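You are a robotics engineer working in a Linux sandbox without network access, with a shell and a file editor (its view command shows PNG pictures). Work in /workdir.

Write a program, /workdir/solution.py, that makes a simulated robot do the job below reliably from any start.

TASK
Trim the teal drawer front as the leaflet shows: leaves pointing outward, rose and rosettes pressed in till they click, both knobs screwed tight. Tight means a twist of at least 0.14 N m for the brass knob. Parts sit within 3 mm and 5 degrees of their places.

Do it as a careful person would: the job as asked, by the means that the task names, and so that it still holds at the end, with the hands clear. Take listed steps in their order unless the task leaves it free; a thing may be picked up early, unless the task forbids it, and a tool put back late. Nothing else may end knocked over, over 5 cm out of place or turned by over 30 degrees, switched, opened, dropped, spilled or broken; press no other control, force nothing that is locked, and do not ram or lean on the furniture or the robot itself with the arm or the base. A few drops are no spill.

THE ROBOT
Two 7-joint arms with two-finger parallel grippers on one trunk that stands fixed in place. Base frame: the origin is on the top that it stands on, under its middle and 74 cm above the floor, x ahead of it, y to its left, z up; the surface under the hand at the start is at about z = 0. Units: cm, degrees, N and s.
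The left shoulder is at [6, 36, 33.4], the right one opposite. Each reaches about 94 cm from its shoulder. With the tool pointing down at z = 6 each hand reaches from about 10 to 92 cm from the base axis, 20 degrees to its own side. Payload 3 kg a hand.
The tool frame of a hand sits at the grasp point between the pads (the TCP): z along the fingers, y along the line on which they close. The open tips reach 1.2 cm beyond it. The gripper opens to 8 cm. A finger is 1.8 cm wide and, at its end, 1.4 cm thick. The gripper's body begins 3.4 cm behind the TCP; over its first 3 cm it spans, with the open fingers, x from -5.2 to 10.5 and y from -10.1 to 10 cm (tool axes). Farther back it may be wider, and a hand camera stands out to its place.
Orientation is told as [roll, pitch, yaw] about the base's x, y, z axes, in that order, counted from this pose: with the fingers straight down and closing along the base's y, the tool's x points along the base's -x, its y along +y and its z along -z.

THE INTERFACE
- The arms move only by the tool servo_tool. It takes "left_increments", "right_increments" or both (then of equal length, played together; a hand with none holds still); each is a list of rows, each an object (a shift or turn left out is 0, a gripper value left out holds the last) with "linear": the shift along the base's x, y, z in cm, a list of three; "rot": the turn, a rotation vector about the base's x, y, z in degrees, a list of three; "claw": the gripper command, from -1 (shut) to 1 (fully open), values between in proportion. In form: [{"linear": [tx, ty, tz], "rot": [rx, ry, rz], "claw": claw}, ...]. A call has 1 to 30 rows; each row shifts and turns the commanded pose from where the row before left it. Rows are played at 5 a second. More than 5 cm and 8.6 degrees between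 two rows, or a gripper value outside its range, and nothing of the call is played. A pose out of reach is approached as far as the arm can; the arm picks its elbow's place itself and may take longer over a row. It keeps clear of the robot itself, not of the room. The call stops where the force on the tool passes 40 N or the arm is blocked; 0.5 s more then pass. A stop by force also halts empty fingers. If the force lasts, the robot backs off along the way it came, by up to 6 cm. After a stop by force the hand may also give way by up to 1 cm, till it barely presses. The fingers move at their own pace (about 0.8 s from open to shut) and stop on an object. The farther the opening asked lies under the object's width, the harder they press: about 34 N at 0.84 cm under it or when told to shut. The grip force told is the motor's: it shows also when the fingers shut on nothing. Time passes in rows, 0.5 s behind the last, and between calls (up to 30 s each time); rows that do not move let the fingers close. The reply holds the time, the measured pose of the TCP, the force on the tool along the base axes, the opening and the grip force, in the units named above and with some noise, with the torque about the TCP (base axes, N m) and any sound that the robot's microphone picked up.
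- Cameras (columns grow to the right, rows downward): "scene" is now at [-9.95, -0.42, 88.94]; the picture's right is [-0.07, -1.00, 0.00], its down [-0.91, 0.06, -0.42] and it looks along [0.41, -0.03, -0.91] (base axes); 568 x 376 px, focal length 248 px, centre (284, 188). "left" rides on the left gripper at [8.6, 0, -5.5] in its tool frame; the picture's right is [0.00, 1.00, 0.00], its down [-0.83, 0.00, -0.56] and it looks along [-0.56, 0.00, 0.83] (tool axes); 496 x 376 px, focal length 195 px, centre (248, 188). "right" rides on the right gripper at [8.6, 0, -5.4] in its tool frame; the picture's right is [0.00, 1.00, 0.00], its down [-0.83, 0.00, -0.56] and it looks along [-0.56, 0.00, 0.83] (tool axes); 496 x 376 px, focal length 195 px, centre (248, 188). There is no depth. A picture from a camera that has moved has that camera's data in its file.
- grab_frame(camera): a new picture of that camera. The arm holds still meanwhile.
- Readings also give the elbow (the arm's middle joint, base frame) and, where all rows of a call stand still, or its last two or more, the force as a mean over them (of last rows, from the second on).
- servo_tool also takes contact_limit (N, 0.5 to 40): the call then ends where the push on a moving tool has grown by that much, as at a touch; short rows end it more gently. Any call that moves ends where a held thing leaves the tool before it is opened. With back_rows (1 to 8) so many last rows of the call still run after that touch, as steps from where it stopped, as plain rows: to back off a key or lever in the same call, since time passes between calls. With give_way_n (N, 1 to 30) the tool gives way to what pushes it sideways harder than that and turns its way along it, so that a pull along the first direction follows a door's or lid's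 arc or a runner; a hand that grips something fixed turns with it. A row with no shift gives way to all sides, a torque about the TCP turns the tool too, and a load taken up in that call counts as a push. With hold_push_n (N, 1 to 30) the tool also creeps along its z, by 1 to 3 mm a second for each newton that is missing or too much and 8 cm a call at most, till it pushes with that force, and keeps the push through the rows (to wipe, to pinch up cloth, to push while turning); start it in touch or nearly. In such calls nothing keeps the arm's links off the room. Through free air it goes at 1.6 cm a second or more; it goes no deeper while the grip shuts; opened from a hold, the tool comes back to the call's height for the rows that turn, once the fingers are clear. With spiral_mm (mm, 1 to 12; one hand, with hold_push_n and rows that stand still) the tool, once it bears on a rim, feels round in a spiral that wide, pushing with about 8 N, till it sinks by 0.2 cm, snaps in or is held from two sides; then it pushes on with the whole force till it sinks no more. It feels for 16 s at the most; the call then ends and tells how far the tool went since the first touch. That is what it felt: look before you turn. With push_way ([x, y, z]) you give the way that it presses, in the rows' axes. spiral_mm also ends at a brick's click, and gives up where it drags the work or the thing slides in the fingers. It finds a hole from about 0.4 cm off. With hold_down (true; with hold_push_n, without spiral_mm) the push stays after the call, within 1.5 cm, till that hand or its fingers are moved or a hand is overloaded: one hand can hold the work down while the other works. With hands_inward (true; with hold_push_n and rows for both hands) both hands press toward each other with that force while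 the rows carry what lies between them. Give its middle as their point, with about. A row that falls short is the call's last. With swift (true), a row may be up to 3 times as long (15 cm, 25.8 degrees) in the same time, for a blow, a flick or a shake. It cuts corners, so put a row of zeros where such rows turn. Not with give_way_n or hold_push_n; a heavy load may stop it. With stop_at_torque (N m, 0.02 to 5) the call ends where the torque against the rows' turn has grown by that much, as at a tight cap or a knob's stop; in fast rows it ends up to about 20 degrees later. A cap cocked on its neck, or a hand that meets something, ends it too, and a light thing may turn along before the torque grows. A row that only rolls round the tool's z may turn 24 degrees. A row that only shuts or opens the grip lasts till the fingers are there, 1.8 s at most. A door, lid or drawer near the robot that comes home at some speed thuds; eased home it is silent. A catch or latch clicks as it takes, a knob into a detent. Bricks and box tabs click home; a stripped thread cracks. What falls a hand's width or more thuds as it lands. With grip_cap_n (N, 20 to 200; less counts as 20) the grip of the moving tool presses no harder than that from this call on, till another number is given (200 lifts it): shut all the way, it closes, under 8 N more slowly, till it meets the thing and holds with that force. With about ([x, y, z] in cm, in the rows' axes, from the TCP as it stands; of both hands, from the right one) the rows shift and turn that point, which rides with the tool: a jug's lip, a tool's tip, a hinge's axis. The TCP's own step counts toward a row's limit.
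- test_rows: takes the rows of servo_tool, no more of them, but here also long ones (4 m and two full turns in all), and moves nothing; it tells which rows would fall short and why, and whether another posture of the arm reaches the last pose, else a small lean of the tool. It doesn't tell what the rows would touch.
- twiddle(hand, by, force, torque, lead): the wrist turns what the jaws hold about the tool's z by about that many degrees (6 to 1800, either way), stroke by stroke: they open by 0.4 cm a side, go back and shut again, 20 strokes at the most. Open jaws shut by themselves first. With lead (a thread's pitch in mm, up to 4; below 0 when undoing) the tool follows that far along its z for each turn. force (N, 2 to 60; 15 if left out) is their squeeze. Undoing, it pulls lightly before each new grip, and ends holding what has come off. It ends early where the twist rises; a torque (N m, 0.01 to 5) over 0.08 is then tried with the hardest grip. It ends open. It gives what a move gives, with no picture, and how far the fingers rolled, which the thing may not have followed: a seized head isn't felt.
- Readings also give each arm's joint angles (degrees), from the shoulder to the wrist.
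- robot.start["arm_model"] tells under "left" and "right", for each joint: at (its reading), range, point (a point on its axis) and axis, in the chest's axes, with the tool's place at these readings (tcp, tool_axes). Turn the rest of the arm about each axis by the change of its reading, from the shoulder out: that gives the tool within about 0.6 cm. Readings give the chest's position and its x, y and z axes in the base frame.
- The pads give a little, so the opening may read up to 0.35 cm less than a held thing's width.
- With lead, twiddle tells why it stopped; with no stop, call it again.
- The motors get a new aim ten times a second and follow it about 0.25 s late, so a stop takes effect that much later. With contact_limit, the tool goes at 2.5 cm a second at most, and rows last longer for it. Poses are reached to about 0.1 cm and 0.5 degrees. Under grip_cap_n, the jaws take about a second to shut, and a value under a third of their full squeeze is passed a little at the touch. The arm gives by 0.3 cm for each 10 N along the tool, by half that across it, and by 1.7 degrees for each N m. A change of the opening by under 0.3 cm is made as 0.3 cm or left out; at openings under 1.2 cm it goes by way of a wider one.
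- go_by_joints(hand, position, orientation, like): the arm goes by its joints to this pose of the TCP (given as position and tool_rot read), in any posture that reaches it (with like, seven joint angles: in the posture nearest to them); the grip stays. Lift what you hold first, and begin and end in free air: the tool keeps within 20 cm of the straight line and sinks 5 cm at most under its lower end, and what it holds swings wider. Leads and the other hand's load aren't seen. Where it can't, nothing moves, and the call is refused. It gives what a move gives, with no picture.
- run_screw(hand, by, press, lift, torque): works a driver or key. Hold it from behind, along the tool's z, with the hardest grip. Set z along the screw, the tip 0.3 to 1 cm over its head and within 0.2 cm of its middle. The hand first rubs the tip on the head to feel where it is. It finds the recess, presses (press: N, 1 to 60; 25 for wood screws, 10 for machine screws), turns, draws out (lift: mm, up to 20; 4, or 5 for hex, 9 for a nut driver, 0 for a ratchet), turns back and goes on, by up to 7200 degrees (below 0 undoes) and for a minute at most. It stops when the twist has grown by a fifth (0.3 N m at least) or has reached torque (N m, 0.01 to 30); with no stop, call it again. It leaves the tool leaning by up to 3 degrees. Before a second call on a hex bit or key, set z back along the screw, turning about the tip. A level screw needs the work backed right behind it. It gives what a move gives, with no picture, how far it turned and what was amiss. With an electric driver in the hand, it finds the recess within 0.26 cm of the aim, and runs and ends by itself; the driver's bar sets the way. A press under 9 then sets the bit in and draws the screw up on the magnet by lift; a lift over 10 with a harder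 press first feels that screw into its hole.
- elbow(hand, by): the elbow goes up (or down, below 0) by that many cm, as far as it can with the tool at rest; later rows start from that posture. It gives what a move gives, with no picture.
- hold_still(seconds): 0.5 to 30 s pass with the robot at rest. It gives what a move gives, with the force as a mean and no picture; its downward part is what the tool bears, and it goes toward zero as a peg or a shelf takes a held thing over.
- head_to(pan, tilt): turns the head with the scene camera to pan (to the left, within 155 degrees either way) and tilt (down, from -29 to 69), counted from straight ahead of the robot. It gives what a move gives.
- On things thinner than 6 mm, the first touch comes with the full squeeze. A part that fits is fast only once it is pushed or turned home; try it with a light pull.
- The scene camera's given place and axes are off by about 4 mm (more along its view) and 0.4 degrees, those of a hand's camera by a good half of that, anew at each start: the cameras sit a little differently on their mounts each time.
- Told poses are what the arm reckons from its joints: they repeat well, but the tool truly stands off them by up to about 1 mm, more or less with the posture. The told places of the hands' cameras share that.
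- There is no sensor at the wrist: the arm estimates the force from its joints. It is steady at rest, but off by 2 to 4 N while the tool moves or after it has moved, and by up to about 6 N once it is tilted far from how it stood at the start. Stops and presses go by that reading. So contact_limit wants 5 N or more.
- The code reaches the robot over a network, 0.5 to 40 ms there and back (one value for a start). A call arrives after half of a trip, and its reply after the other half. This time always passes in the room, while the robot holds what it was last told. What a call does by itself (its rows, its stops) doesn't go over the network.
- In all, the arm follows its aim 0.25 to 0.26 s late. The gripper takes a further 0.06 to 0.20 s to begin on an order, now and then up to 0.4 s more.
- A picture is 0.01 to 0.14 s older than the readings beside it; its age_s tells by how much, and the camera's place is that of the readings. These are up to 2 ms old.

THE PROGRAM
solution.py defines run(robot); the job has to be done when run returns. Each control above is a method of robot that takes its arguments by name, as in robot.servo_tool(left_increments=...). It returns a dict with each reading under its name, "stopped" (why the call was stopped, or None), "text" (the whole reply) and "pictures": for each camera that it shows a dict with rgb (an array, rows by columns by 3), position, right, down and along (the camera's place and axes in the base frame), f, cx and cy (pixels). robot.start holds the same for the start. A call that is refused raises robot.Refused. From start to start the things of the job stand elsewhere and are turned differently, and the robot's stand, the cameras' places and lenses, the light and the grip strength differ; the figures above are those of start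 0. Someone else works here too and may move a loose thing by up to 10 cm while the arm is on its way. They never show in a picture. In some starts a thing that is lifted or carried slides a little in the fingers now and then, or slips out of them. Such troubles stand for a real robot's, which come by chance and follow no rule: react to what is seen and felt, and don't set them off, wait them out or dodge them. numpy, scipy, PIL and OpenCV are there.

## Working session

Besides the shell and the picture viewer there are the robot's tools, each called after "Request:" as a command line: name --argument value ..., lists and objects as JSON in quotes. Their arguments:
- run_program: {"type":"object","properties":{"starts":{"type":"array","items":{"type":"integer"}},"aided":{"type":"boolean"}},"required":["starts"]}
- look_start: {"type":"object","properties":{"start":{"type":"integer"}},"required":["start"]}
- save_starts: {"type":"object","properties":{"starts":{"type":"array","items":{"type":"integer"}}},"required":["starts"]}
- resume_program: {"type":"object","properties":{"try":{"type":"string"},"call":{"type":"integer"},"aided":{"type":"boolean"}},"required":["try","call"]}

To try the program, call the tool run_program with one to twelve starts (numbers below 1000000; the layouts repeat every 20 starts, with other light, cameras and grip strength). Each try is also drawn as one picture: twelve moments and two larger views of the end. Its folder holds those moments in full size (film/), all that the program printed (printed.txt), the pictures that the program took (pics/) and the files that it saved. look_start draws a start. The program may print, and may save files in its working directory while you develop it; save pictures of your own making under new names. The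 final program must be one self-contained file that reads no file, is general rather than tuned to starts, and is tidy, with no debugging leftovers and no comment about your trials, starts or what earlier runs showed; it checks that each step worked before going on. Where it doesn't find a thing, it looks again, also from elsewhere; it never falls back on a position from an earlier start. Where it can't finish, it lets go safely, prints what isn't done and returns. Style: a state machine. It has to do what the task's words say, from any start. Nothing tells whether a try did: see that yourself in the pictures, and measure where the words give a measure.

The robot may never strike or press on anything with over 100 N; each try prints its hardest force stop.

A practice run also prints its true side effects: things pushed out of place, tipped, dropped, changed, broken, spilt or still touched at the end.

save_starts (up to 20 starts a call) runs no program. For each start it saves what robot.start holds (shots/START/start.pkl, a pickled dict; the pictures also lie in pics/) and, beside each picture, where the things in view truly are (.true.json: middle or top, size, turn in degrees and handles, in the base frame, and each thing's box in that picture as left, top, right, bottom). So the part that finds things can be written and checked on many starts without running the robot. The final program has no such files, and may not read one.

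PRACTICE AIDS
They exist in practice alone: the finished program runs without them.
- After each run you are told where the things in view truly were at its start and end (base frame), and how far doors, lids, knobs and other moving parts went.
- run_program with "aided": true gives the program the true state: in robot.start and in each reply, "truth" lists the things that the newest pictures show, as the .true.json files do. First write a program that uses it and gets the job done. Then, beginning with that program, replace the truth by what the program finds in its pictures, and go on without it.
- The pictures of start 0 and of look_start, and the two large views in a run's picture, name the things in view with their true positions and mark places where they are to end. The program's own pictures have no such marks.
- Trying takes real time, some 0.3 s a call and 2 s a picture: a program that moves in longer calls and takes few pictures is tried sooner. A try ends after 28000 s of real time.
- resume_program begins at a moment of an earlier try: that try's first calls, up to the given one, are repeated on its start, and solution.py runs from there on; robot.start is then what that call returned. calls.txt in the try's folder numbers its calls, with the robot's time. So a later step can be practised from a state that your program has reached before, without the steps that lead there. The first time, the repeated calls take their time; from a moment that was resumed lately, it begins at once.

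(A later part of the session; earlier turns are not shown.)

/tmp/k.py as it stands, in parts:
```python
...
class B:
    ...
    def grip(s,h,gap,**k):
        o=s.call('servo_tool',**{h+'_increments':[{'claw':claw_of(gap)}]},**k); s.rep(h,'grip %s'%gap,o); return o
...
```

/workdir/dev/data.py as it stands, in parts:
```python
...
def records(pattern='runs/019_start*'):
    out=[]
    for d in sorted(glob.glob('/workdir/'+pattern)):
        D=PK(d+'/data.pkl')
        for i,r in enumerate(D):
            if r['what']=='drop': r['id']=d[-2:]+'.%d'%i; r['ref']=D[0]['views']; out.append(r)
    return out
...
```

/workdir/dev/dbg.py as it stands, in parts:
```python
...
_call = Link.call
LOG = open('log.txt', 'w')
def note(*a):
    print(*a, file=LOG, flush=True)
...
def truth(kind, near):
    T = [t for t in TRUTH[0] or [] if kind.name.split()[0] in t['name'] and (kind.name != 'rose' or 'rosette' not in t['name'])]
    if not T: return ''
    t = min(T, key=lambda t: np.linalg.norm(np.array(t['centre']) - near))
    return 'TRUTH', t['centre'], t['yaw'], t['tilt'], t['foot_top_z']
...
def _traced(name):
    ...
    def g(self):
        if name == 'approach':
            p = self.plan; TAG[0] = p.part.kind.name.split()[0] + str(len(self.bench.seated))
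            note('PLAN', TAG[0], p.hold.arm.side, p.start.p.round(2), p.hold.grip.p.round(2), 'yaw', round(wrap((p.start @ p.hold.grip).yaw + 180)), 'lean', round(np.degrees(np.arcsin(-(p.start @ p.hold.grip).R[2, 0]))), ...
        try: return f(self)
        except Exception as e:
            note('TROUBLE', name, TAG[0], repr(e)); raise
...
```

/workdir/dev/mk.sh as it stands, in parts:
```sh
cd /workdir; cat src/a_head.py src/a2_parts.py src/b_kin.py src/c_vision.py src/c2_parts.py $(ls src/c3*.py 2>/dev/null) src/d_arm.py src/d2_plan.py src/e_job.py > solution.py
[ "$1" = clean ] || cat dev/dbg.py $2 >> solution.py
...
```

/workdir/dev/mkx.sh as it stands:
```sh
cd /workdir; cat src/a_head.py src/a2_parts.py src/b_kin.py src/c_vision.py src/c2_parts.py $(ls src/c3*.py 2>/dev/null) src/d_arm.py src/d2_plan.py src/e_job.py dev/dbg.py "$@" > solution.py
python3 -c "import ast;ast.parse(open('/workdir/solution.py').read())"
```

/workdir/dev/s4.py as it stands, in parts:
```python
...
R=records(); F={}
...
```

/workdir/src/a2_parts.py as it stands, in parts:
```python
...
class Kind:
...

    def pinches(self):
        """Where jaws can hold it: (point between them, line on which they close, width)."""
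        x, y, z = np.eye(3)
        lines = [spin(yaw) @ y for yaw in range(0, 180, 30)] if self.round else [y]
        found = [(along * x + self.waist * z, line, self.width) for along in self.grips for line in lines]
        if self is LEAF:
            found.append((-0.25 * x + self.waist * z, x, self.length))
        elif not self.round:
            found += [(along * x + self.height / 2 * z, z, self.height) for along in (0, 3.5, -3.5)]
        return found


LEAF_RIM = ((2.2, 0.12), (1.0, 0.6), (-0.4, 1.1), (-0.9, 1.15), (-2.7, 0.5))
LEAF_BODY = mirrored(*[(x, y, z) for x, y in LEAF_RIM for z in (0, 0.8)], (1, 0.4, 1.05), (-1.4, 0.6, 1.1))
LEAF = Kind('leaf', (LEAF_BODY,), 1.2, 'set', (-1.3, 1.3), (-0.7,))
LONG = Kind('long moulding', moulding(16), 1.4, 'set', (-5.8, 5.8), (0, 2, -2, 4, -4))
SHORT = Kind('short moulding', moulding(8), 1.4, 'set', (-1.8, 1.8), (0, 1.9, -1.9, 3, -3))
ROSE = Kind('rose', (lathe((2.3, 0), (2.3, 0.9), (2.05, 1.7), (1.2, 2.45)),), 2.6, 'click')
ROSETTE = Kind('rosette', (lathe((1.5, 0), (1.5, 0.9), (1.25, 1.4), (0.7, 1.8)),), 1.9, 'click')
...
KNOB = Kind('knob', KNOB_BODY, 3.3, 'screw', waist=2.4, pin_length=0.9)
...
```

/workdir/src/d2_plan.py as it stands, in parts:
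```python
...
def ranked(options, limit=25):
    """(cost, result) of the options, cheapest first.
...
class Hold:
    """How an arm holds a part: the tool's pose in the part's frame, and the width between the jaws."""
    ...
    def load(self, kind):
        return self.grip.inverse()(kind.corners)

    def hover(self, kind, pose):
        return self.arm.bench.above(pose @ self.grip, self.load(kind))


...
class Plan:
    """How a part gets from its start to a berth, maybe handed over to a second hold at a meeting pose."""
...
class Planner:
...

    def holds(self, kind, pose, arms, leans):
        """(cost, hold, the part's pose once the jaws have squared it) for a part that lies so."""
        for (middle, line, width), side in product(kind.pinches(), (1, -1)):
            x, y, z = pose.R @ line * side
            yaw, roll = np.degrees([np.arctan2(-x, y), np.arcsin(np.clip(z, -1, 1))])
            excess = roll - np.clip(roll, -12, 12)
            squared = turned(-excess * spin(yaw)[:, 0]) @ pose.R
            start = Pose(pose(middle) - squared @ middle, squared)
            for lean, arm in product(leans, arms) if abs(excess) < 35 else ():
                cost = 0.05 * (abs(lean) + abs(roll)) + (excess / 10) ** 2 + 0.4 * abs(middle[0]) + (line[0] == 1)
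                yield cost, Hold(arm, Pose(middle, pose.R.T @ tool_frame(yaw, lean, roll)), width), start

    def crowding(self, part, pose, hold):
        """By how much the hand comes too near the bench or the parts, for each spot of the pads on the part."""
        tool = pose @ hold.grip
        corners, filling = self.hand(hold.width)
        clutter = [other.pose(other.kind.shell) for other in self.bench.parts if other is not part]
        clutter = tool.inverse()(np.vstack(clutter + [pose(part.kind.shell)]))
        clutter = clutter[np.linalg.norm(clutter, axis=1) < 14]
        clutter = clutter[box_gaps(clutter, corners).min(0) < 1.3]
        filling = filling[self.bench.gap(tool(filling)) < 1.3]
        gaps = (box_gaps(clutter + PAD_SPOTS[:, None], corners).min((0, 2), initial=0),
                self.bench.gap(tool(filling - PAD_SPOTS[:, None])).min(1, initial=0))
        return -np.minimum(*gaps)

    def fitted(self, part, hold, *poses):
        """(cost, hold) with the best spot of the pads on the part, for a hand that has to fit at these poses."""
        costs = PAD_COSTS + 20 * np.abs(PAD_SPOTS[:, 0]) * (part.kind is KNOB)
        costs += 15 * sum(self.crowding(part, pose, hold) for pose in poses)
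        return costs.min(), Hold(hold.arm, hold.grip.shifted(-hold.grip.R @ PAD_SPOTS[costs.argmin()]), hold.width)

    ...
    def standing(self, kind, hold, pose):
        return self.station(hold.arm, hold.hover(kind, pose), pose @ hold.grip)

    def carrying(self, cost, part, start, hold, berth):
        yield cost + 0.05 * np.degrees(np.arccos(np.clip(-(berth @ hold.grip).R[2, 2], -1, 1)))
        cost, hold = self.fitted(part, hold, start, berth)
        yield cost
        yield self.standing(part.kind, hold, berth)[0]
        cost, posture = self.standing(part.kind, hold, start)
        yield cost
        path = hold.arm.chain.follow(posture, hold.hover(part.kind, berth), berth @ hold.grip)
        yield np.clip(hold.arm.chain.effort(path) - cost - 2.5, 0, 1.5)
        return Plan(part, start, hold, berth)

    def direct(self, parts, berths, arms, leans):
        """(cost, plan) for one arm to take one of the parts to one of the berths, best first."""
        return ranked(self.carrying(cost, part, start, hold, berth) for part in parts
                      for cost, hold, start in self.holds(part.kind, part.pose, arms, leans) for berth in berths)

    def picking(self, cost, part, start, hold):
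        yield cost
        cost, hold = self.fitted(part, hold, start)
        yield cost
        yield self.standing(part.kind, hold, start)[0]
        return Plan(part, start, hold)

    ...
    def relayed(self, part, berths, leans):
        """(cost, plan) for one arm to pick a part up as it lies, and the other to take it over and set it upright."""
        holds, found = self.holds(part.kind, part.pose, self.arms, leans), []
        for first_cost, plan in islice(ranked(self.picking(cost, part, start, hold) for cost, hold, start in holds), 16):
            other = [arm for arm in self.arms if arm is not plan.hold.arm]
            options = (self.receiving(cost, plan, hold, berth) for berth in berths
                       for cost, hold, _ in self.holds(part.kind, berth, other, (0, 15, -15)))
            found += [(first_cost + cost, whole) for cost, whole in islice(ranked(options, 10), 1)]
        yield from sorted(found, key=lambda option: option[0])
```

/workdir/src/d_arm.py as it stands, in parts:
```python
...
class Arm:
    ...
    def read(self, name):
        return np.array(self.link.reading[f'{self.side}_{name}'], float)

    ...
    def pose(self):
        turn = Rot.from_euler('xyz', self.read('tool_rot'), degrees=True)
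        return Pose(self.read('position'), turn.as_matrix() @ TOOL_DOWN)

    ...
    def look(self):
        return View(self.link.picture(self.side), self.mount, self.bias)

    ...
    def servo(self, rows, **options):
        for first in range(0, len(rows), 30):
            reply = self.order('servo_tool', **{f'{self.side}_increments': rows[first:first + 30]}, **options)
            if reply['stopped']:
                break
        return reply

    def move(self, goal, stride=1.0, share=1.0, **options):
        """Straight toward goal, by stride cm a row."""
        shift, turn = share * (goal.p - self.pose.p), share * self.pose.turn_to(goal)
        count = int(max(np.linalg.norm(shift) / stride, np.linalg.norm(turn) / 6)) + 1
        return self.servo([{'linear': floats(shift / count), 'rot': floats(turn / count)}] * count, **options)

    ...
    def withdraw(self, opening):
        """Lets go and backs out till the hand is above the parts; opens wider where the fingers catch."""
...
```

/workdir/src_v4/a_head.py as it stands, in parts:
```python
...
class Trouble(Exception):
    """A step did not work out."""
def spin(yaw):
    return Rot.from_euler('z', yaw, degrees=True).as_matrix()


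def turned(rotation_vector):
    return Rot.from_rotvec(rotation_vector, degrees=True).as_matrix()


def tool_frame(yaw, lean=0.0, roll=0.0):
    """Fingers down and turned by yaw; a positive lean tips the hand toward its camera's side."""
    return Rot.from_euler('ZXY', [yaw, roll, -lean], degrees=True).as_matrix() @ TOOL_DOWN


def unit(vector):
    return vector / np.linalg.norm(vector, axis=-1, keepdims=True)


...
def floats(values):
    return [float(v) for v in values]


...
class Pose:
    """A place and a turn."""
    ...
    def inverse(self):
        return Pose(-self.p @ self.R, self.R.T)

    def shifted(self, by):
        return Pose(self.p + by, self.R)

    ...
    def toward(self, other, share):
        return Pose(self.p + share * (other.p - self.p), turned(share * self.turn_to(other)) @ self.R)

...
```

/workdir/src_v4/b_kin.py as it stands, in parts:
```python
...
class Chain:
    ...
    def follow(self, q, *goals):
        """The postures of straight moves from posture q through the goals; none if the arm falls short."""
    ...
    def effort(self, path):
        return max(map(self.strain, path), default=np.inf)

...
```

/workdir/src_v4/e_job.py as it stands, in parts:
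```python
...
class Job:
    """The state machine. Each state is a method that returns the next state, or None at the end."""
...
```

View /workdir/v/a.png

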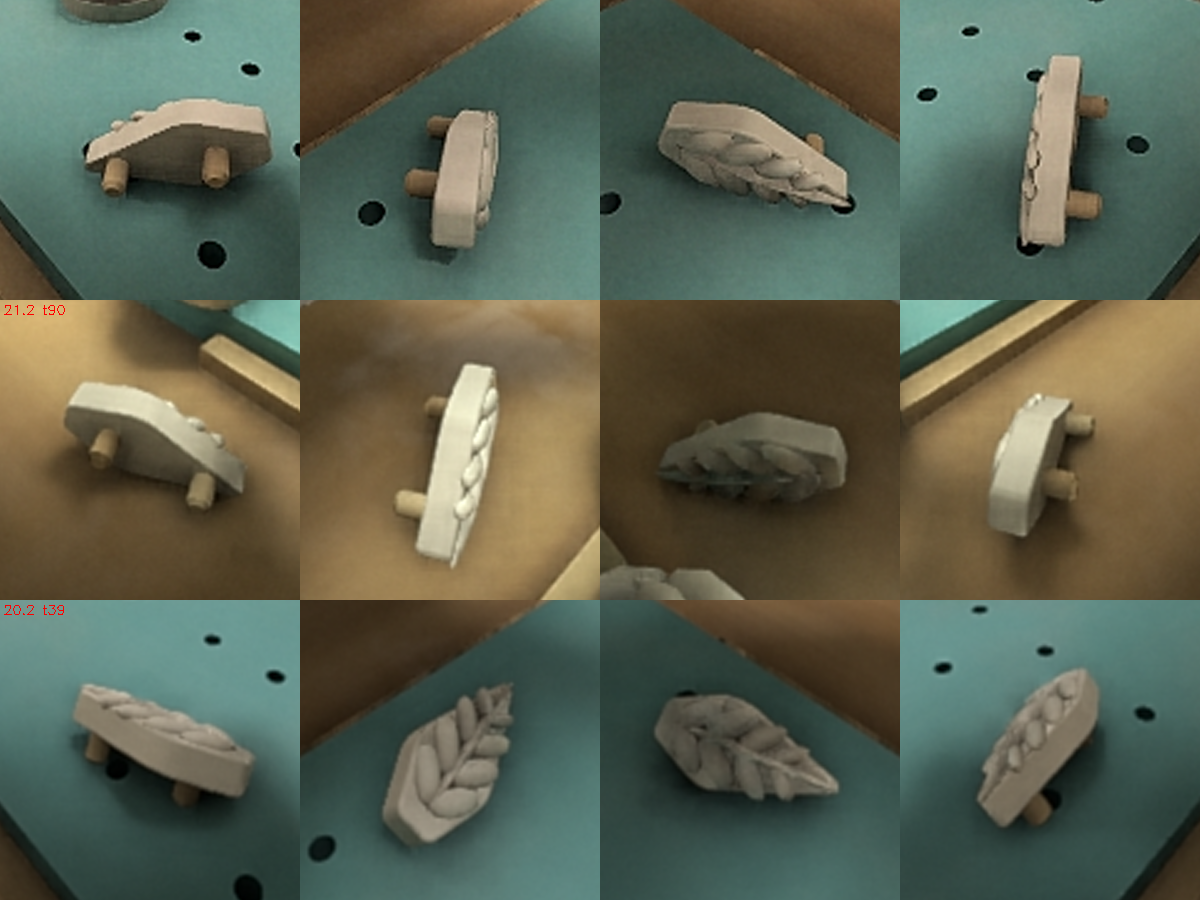

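```bash
cd /workdir && export OMP_NUM_THREADS=1 OPENBLAS_NUM_THREADS=1 && for s in 1 2 3 4; do ls -l --time-style=full-iso runs/020_start$s/p001_start.pkl runs/020_start$s/log.txt runs/020_start$s/film.png | awk '{printf "%s ", substr($7,1,8)}'; grep PLAN runs/020_start$s/log.txt | tail -1 | sed 's/.*cpu/cpu/'; done; python3 - <<'E'
p='src/a2_parts.py'; s=open(p).read()
s=s.replace("""            found.append((-0.25 * x + self.waist * z, x, self.length))
""","""            found.append((-0.25 * x + self.waist * z, x, self.length))
            found += [(np.array([-0.2, side, 0.55]), z, 1.1) for side in (0.6, -0.6)]
""")
open(p,'w').write(s)
p='src/d2_plan.py'; s=open(p).read()
s=s.replace("""        yield cost + 0.05 * np.degrees(np.arccos(np.clip(-(berth @ hold.grip).R[2, 2], -1, 1)))
""","""        slant = np.degrees(np.arccos(np.clip(-(berth @ hold.grip).R[2, 2], -1, 1)))
        yield cost + 0.05 * slant + max(0, slant - 50)
""")
s=s.replace("other, (0, 15, -15)))","other, (0, 15, -15, 25, -25)))")
open(p,'w').write(s)
E
timeout 570 python3 dev/p2.py $(python3 - <<'E'
exec(open('/workdir/dev/data.py').read())
print(' '.join(r['id'] for r in records() if r['target'] and r['target']['tilt']>3))
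E
)
```

```text
00:00:00 08:35:33 08:02:49 cpu 116
00:00:00 08:35:23 08:02:55 cpu 67
00:00:00 08:35:01 08:02:48 cpu 100
00:00:00 08:35:11 08:02:52 cpu 56
24.11 knob    t 78 [ 15 -29   0] cost 8.2 tray r lean -44 roll 0 w3.0 -> lean 35 21s
26.8  knob    t 78 [-13  11  -2] cost 30.1 seat OTHER r lean 0 roll 0 w3.0 -> lean 0 38s
27.9  knob    t 78 [ 14 -27   0] cost 15.3 tray r lean -44 roll 0 w3.0 -> lean 34 23s
22.10 knob    t153 [11 -5  0] cost 7.9 tray l lean 28 roll 0 w3.0 -> lean 0 RELAY w3.0 9s
20.12 knob    t180 [ 12 -19   0] cost 6.3 tray r lean 0 roll 0 w3.0 -> lean 0 RELAY w3.0 7s
20.13 knob    t180 [ 15 -29   0] cost 6.5 tray r lean 0 roll -1 w3.0 -> lean 0 RELAY w3.0 10s
23.12 knob    t180 [  7 -34   1] cost 6.5 tray r lean 0 roll -1 w3.0 -> lean 0 RELAY w3.0 7s
20.2  leaf    t 39 [5 6 1] cost 7.4 tray r lean -37 roll 0 w4.9 -> lean -1 2s
23.2  leaf    t 39 [-3 12  1] cost 7.8 tray r lean 28 roll 0 w4.9 -> lean -8 2s
21.2  leaf    t 90 [ 13 -11  -1] cost 11.0 tray r lean 0 roll 2 w1.1 -> lean 25 RELAY w4.9 3s
22.3  leaf    t180 [16 23 -1] cost 8.8 tray l lean 0 roll 0 w2.3 -> lean 0 RELAY w4.9 4s
27.2  leaf    t180 [17 26 -1] cost 8.3 tray l lean 0 roll -1 w2.3 -> lean 0 RELAY w4.9 3s
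26.4  long mo t  6 [13 30  0] cost 1.2 seat l lean 0 roll -1 w1.4 -> lean -5 0s
23.7  long mo t 13 [-8 23 -1] cost 8.1 tray r lean 10 roll -7 w1.4 -> lean 22 18s
21.8  long mo t 64 [ 3 22  0] cost 14.8 tray r lean 10 roll 12 w1.4 -> lean -15 RELAY w1.4 11s
25.6  long mo t 90 [ 7 27  0] cost 9.8 tray l lean 0 roll -2 w1.4 -> lean 0 RELAY w1.4 10s
27.5  long mo t 90 [-18   2  -3] cost 12.3 tray l lean -30 roll -4 w1.4 -> lean 0 RELAY w1.4 12s
21.7  long mo t 91 [-11  19  -1] cost 9.9 tray r lean 0 roll 1 w1.4 -> lean -15 RELAY w1.4 11s
20.8  long mo t130 [11 39  0] cost 14.1 tray l lean -10 roll 11 w1.4 -> lean 0 RELAY w1.4 9s
24.7  long mo t130 [-1 20 -1] cost 31.6 seat OTHER l lean 0 roll 0 w1.4 -> lean 0 2s
25.7  long mo t130 [ 2 16  1] cost 20.0 tray l lean 0 roll 12 w1.4 -> lean 0 RELAY w1.4 9s
27.6  long mo t130 [ 0 27  0] cost 18.8 tray l lean 0 roll 12 w1.4 -> lean 0 RELAY w1.4 8s
22.7  long mo t133 [ 6 20 -1] cost 20.9 tray l lean 0 roll 12 w1.4 -> lean 0 RELAY w1.4 7s
22.8  long mo t180 [ 0 31  0] cost 8.8 tray l lean 0 roll 0 w1.4 -> lean 0 RELAY w1.4 4s
23.8  long mo t180 [ 5 34  0] cost 8.2 tray l lean 0 roll 0 w1.4 -> lean 0 RELAY w1.4 5s
21.1  rose    t 21 [  8 -14   2] cost 6.9 tray l lean 0 roll 0 w4.6 -> lean -22 36s
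24.1  rose    t129 [  2 -19   1] cost 7.3 tray l lean -10 roll 0 w4.6 -> lean 0 RELAY w4.6 27s
22.1  rose    t136 [ 11 -28   1] cost 8.5 tray l lean 0 roll -12 w4.6 -> lean 0 RELAY w4.6 35s
25.1  rose    t143 [-10 -24   0] cost 6.8 tray l lean 0 roll 0 w4.6 -> lean 0 RELAY w4.6 28s
26.1  rose    t144 [  7 -29   1] cost 7.1 tray l lean 0 roll 0 w4.6 -> lean 0 RELAY w4.6 16s
27.1  rose    t144 [ -3 -25   1] cost 7.3 tray l lean 0 roll 0 w4.6 -> lean 0 RELAY w4.6 17s
21.3  rosette t 31 [-4  5  2] cost 7.7 tray l lean 0 roll 11 w3.0 -> lean 26 22s
22.4  rosette t 31 [ -3 -11   1] cost 6.2 tray l lean 28 roll 0 w3.0 -> lean 0 17s
24.6  rosette t 31 [ -5 -24   0] cost 2.5 seat l lean 0 roll 0 w3.0 -> lean 3 32s
26.3  rosette t 31 [ -8 -14   2] cost 7.6 tray l lean -10 roll 0 w3.0 -> lean 26 26s
27.4  rosette t 31 [ 19 -15   0] cost 7.7 tray l lean 0 roll -12 w3.0 -> lean 26 18s
22.6  rosette t 32 [ -6 -20   0] cost 6.9 tray l lean 20 roll 0 w3.0 -> lean -10 18s
23.5  rosette t 88 [25 -4 -1] cost 31.9 seat OTHER l lean 0 roll 0 w3.0 -> lean 0 45s
26.7  short m t 12 [ 0 10  1] cost 6.4 tray r lean 10 roll 5 w1.4 -> lean -1 5s
20.10 short m t 42 [ 6 20  0] cost 24.3 tray r lean 0 roll -11 w1.4 -> lean 0 5s
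23.10 short m t 90 [12 -2 -1] cost 16.5 tray l lean 0 roll -3 w1.4 -> lean 0 RELAY w1.4 6s
```

```bash
cd /workdir && export OMP_NUM_THREADS=1 OPENBLAS_NUM_THREADS=1 && python3 - <<'E'
p='src/a2_parts.py'; s=open(p).read()
a=s.index("    def pinches(self):"); b=s.index("LEAF_RIM =")
s=s[:a]+'''    def pinches(self, up):
        """Where jaws can hold it with this side up: (point between them, line on which they close, width)."""
        x, y, z = np.eye(3)
        spots = [along * x + self.waist * z for along in self.grips]
        if self.round:
            pairs = product(spots, [spin(yaw) @ y for yaw in range(0, 180, 30)])
        elif self is LEAF:
            pairs = [*product(spots, (x, y)), (0.6 * y - 0.2 * x, z), (-0.6 * y - 0.2 * x, z)]
        else:
            level = unit(np.cross(up, x))
            pairs = product(spots, (y, z) if np.abs(level).max() > 0.98 else (y, z, level))
        for spot, line in pairs:
            span = (self.body - spot) @ line
            yield spot + line * (span.max() + span.min()) / 2, line, round(np.ptp(span), 2)


'''+s[b:]
s=s.replace("(0, 1.9, -1.9, 3, -3)","(0, 1.9, -1.9, 3.2, -3.2)")
open(p,'w').write(s)
p='src/d2_plan.py'; s=open(p).read()
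a=s.index("    def holds(self"); b=s.index("    def crowding(")
s=s[:a]+'''    def holds(self, kind, pose, arms, leans):
        """(cost, hold) for the ways in which the arms may take a part that lies so."""
        for (middle, line, width), side in product(kind.pinches(pose.R[2]), (1, -1)):
            x, y, z = pose.R @ line * side
            yaw, slope = np.degrees([np.arctan2(-x, y), np.arcsin(np.clip(z, -1, 1))])
            roll = np.clip(slope, -12, 12)
            cost = 0.05 * abs(roll) + ((slope - roll) / 5) ** 2 + 0.4 * abs(middle[0]) + 2 * (line[0] == 1 and kind is LEAF)
            for lean, arm in product(leans, arms) if abs(slope) < 26 else ():
                yield cost + 0.05 * abs(lean), Hold(arm, Pose(middle, pose.R.T @ tool_frame(yaw, lean, roll)), width)

'''+s[b:]
s=s.replace("def carrying(self, cost, part, start, hold, berth):","def carrying(self, cost, part, hold, berth):")
s=s.replace("self.fitted(part, hold, start, berth)","self.fitted(part, hold, part.pose, berth)")
s=s.replace("cost, posture = self.standing(part.kind, hold, start)","cost, posture = self.standing(part.kind, hold, part.pose)")
s=s.replace("return Plan(part, start, hold, berth)","return Plan(part, part.pose, hold, berth)")
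s=s.replace("""ranked(self.carrying(cost, part, start, hold, berth) for part in parts
                      for cost, hold, start in self.holds""","""ranked(self.carrying(cost, part, hold, berth) for part in parts
                      for cost, hold in self.holds""")
s=s.replace("def picking(self, cost, part, start, hold):","def picking(self, cost, part, hold):")
s=s.replace("self.fitted(part, hold, start)","self.fitted(part, hold, part.pose)").replace("yield self.standing(part.kind, hold, start)[0]","yield self.standing(part.kind, hold, part.pose)[0]").replace("return Plan(part, start, hold)","return Plan(part, part.pose, hold)")
s=s.replace("self.picking(cost, part, start, hold) for cost, hold, start in holds","self.picking(cost, part, hold) for cost, hold in holds").replace("for cost, hold, _ in self.holds","for cost, hold in self.holds")
open(p,'w').write(s)
E
grep -n "start" src/d2_plan.py; timeout 570 python3 dev/p2.py $(python3 - <<'E'
exec(open('/workdir/dev/data.py').read())
print(' '.join(r['id'] for r in records() if r['target'] and r['target']['tilt']>3 and r['kind'][0] in 'ls'))
E
); grep -h -A2 "^INSERT" runs/020_start*/log.txt runs/018_start*/log.txt | grep -E "^SPIRAL" | tr '\n' ' '
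```

```text
58:    """How a part gets from its start to a berth, maybe handed over to a second hold at a meeting pose."""
60:    start: Pose
180:        return Plan(plan.part, plan.start, plan.hold, berth, hold, meeting)
20.2  leaf    t 39 [5 6 1] cost 8.4 tray r lean -37 roll 0 w4.9 -> lean -1 2s
23.2  leaf    t 39 [-3 12  1] cost 8.8 tray r lean 28 roll 0 w4.9 -> lean -8 2s
21.2  leaf    t 90 [ 13 -11  -1] cost 12.0 tray r lean 0 roll 2 w1.1 -> lean 25 RELAY w4.9 2s
22.3  leaf    t180 [16 23 -1] cost 9.8 tray l lean 0 roll 0 w2.3 -> lean 0 RELAY w4.9 3s
27.2  leaf    t180 [17 26 -1] cost 9.3 tray l lean 0 roll -1 w2.3 -> lean 0 RELAY w4.9 3s
26.4  long mo t  6 [13 30  0] cost 1.2 seat l lean 0 roll -1 w1.4 -> lean -5 0s
23.7  long mo t 13 [-8 23 -1] cost 8.1 tray r lean 10 roll -7 w1.4 -> lean 22 15s
21.8  long mo t 64 [ 3 22  0] cost 31.3 seat OTHER r lean 0 roll 0 w1.4 -> lean 0 6s
25.6  long mo t 90 [ 7 27  0] cost 10.7 tray r lean 0 roll 2 w1.4 -> lean 15 RELAY w1.4 9s
27.5  long mo t 90 [-18   2  -3] cost 11.7 tray l lean -30 roll -4 w1.4 -> lean 0 RELAY w1.4 14s
21.7  long mo t 91 [-11  19  -1] cost 9.9 tray r lean 0 roll 1 w1.4 -> lean -15 RELAY w1.4 8s
20.8  long mo t130 [11 39  0] cost 9.1 tray l lean 0 roll 0 w1.6 -> lean 0 RELAY w1.4 13s
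24.7  long mo t130 [-1 20 -1] cost 25.1 tray r lean 0 roll 0 w1.6 -> lean 0 RELAY w1.4 12s
25.7  long mo t130 [ 2 16  1] cost 9.3 tray l lean 0 roll 0 w1.6 -> lean 0 RELAY w1.4 9s
27.6  long mo t130 [ 0 27  0] cost 10.2 tray l lean -20 roll 0 w1.6 -> lean 0 RELAY w1.4 8s
22.7  long mo t133 [ 6 20 -1] cost 19.1 tray l lean 0 roll 0 w1.6 -> lean 0 RELAY w1.4 9s
22.8  long mo t180 [ 0 31  0] cost 8.8 tray l lean 0 roll 0 w1.4 -> lean 0 RELAY w1.4 4s
23.8  long mo t180 [ 5 34  0] cost 8.2 tray l lean 0 roll 0 w1.4 -> lean 0 RELAY w1.4 5s
26.7  short m t 12 [ 0 10  1] cost 6.4 tray r lean 10 roll 5 w1.4 -> lean -1 5s
20.10 short m t 42 [ 6 20  0] cost 24.0 tray l lean 20 roll 0 w1.7 -> lean 25 RELAY w1.4 6s
23.10 short m t 90 [12 -2 -1] cost 16.5 tray l lean 0 roll -3 w1.4 -> lean 0 RELAY w1.4 7s
SPIRAL [-0.01 -0.05  0.05] SPIRAL [0.09 0.08 0.3 ] SPIRAL [-0.12  0.08 -0.06] SPIRAL [0.   0.13 0.03] SPIRAL [0.05 0.17 0.12] SPIRAL [0.21 0.24 0.06] SPIRAL [-0.06 -0.13  0.13] SPIRAL [ 0.13  0.14 -0.02] SPIRAL [ 0.05 -0.09  0.12] SPIRAL [-0.01 -0.12  0.13] SPIRAL [-0.1  -0.08  0.1 ] SPIRAL [ 0.15 -0.08  0.14] SPIRAL [ 0.02 -0.12  0.11] SPIRAL [-0.02 -0.02  0.15] SPIRAL [-0.09  0.01  0.09] SPIRAL [-0.03 -0.14 -0.1 ] SPIRAL [ 0.02  0.1  -0.  ] SPIRAL [0.04 0.15 0.2 ] SPIRAL [-0.17 -0.05  0.14] SPIRAL [ 0.02 -0.15  0.46] SPIRAL [-0.04  0.11  0.13] SPIRAL [ 0.23 -0.18 -0.11] SPIRAL [-0.03  0.23 -0.03] SPIRAL [0.   0.03 0.12] SPIRAL [0.13 0.27 0.04] SPIRAL [ 0.01 -0.1   0.11] SPIRAL [ 0.06  0.05 -0.04] SPIRAL [-0.15  0.06  0.1 ] SPIRAL [-0.04 -0.07  0.14] SPIRAL [-0.04 -0.03  0.11] SPIRAL [-0.09  0.01  0.18] SPIRAL [-0.04  0.1   0.59] SPIRAL [-0.04  0.12  0.13] SPIRAL [-0.11 -0.27 -0.  ] SPIRAL [ 0.08 -0.02  0.1 ] SPIRAL [-0.09  0.08  0.38] SPIRAL [-0.06  0.15 -0.07] SPIRAL [0.15 0.05 0.14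] SPIRAL [-0.04  0.01  0.13] SPIRAL [ 0.14 -0.04 -0.08] SPIRAL [ 0.1   0.01 -0.05] 
```

```bash
cd /workdir && cat > dev/slip.py <<'E'


# ---- harness: lets parts fall on purpose so that the recovery gets practised
RNG = [None]; DROPPED = set(); CHANCE = {ROSE: .8, LEAF: .75, ROSETTE: .35, LONG: .7, SHORT: .7, KNOB: .85}
_carry, _insert, _approach, _hand_over = Job.carry, Job.insert, Job.approach, Job.hand_over
def carry(self):
    if RNG[0] is None: RNG[0] = np.random.default_rng(int(abs(self.link.robot.start['pictures']['scene']['position'][0]) * 1e4) + SEED)
    rng, plan = RNG[0], self.plan; step = id(self.todo[0]); kind = plan.part.kind
    if step not in DROPPED and plan.to_seat:
        DROPPED.add(step)
        if rng.random() < CHANCE[kind]:
            arm, hold = self.arm, plan.hold
            a, b = arm.pose, hold.hover(kind, plan.berth)
            for _ in range(30):
                at = a.toward(b, rng.uniform(0.15, 1)).shifted([rng.normal() * 2 + 1.5, rng.normal() * 2, rng.uniform(0.5, 2)])
                at = Pose(at.p, turned(rng.normal(size=3) * [9, 9, 9]) @ at.R)
                if arm.chain.effort(arm.chain.follow(arm.posture, at)) < 10: break
            lead = unit(b.p - a.p) * rng.choice([1.5, 2.5])
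            arm.move(at.shifted(-lead), 2.5); arm.load = arm.load[:0]
            arm.servo([{'linear': floats(lead), 'claw': 1.0}, {'linear': floats(lead)}], may_stop=True)
            note('DROP', kind.name, self.bench.front.inverse()(at.p).round(1))
            raise Trouble('dev drop')
    return _carry(self)
def held(self, tag, hold):
    hold.arm.look(); kind = self.plan.part.kind; pose = hold.arm.pose @ hold.grip.inverse()
    c = pose(np.array([-.25 * (kind is LEAF), 0, (kind.height - kind.pin_length) / 2]))
    note(tag, c.round(2), round(pose.yaw), round(np.degrees(np.arccos(min(1, pose.R[2, 2])))), truth(kind, c))
def insert(self):
    if self.plan.part not in self.homes: held(self, 'HELD', self.plan.hold)
    return _insert(self)
def hand_over(self):
    held(self, 'LIFTED', self.plan.hold)
    return _hand_over(self)
def approach(self):
    p = self.plan
    if p.part.kind is KNOB and p.to_seat and id(self.todo[0]) in DROPPED:
        note('SKIP knob'); self.todo.pop(0); self.troubles = 0
        return self.choose
    return _approach(self)
def fasten(self, f=Job.fasten):
    if self.plan.part.kind is KNOB:
        note('SKIP twiddle'); self.arm.withdraw(4); self.bench.loose.remove(self.plan.part); self.bench.seated.append(self.todo.pop(0))
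        return self.choose
    return f(self)
Job.carry, Job.insert, Job.approach, Job.hand_over, Job.fasten = carry, insert, approach, hand_over, fasten
SEED = 1
E
python3 - <<'E'
p='/workdir/dev/dbg.py'; s=open(p).read()
s=s.replace("""'second', p.second and p.second.grip.p.round(2),""","""'w', p.hold.width, 'second', p.second and (p.second.width, p.second.grip.p.round(2)), 'seat' if p.to_seat else 'tray', 'inplace' * p.in_place,""")
s=s.replace("LOG = open","np.set_printoptions(legacy='1.25', suppress=True)\nLOG = open")
s=s.replace("""    t = min(T, key""","""    t = min(T, key""")
open(p,'w').write(s)
E
bash dev/mkx.sh dev/slip.py
```

```text
(no output)
```

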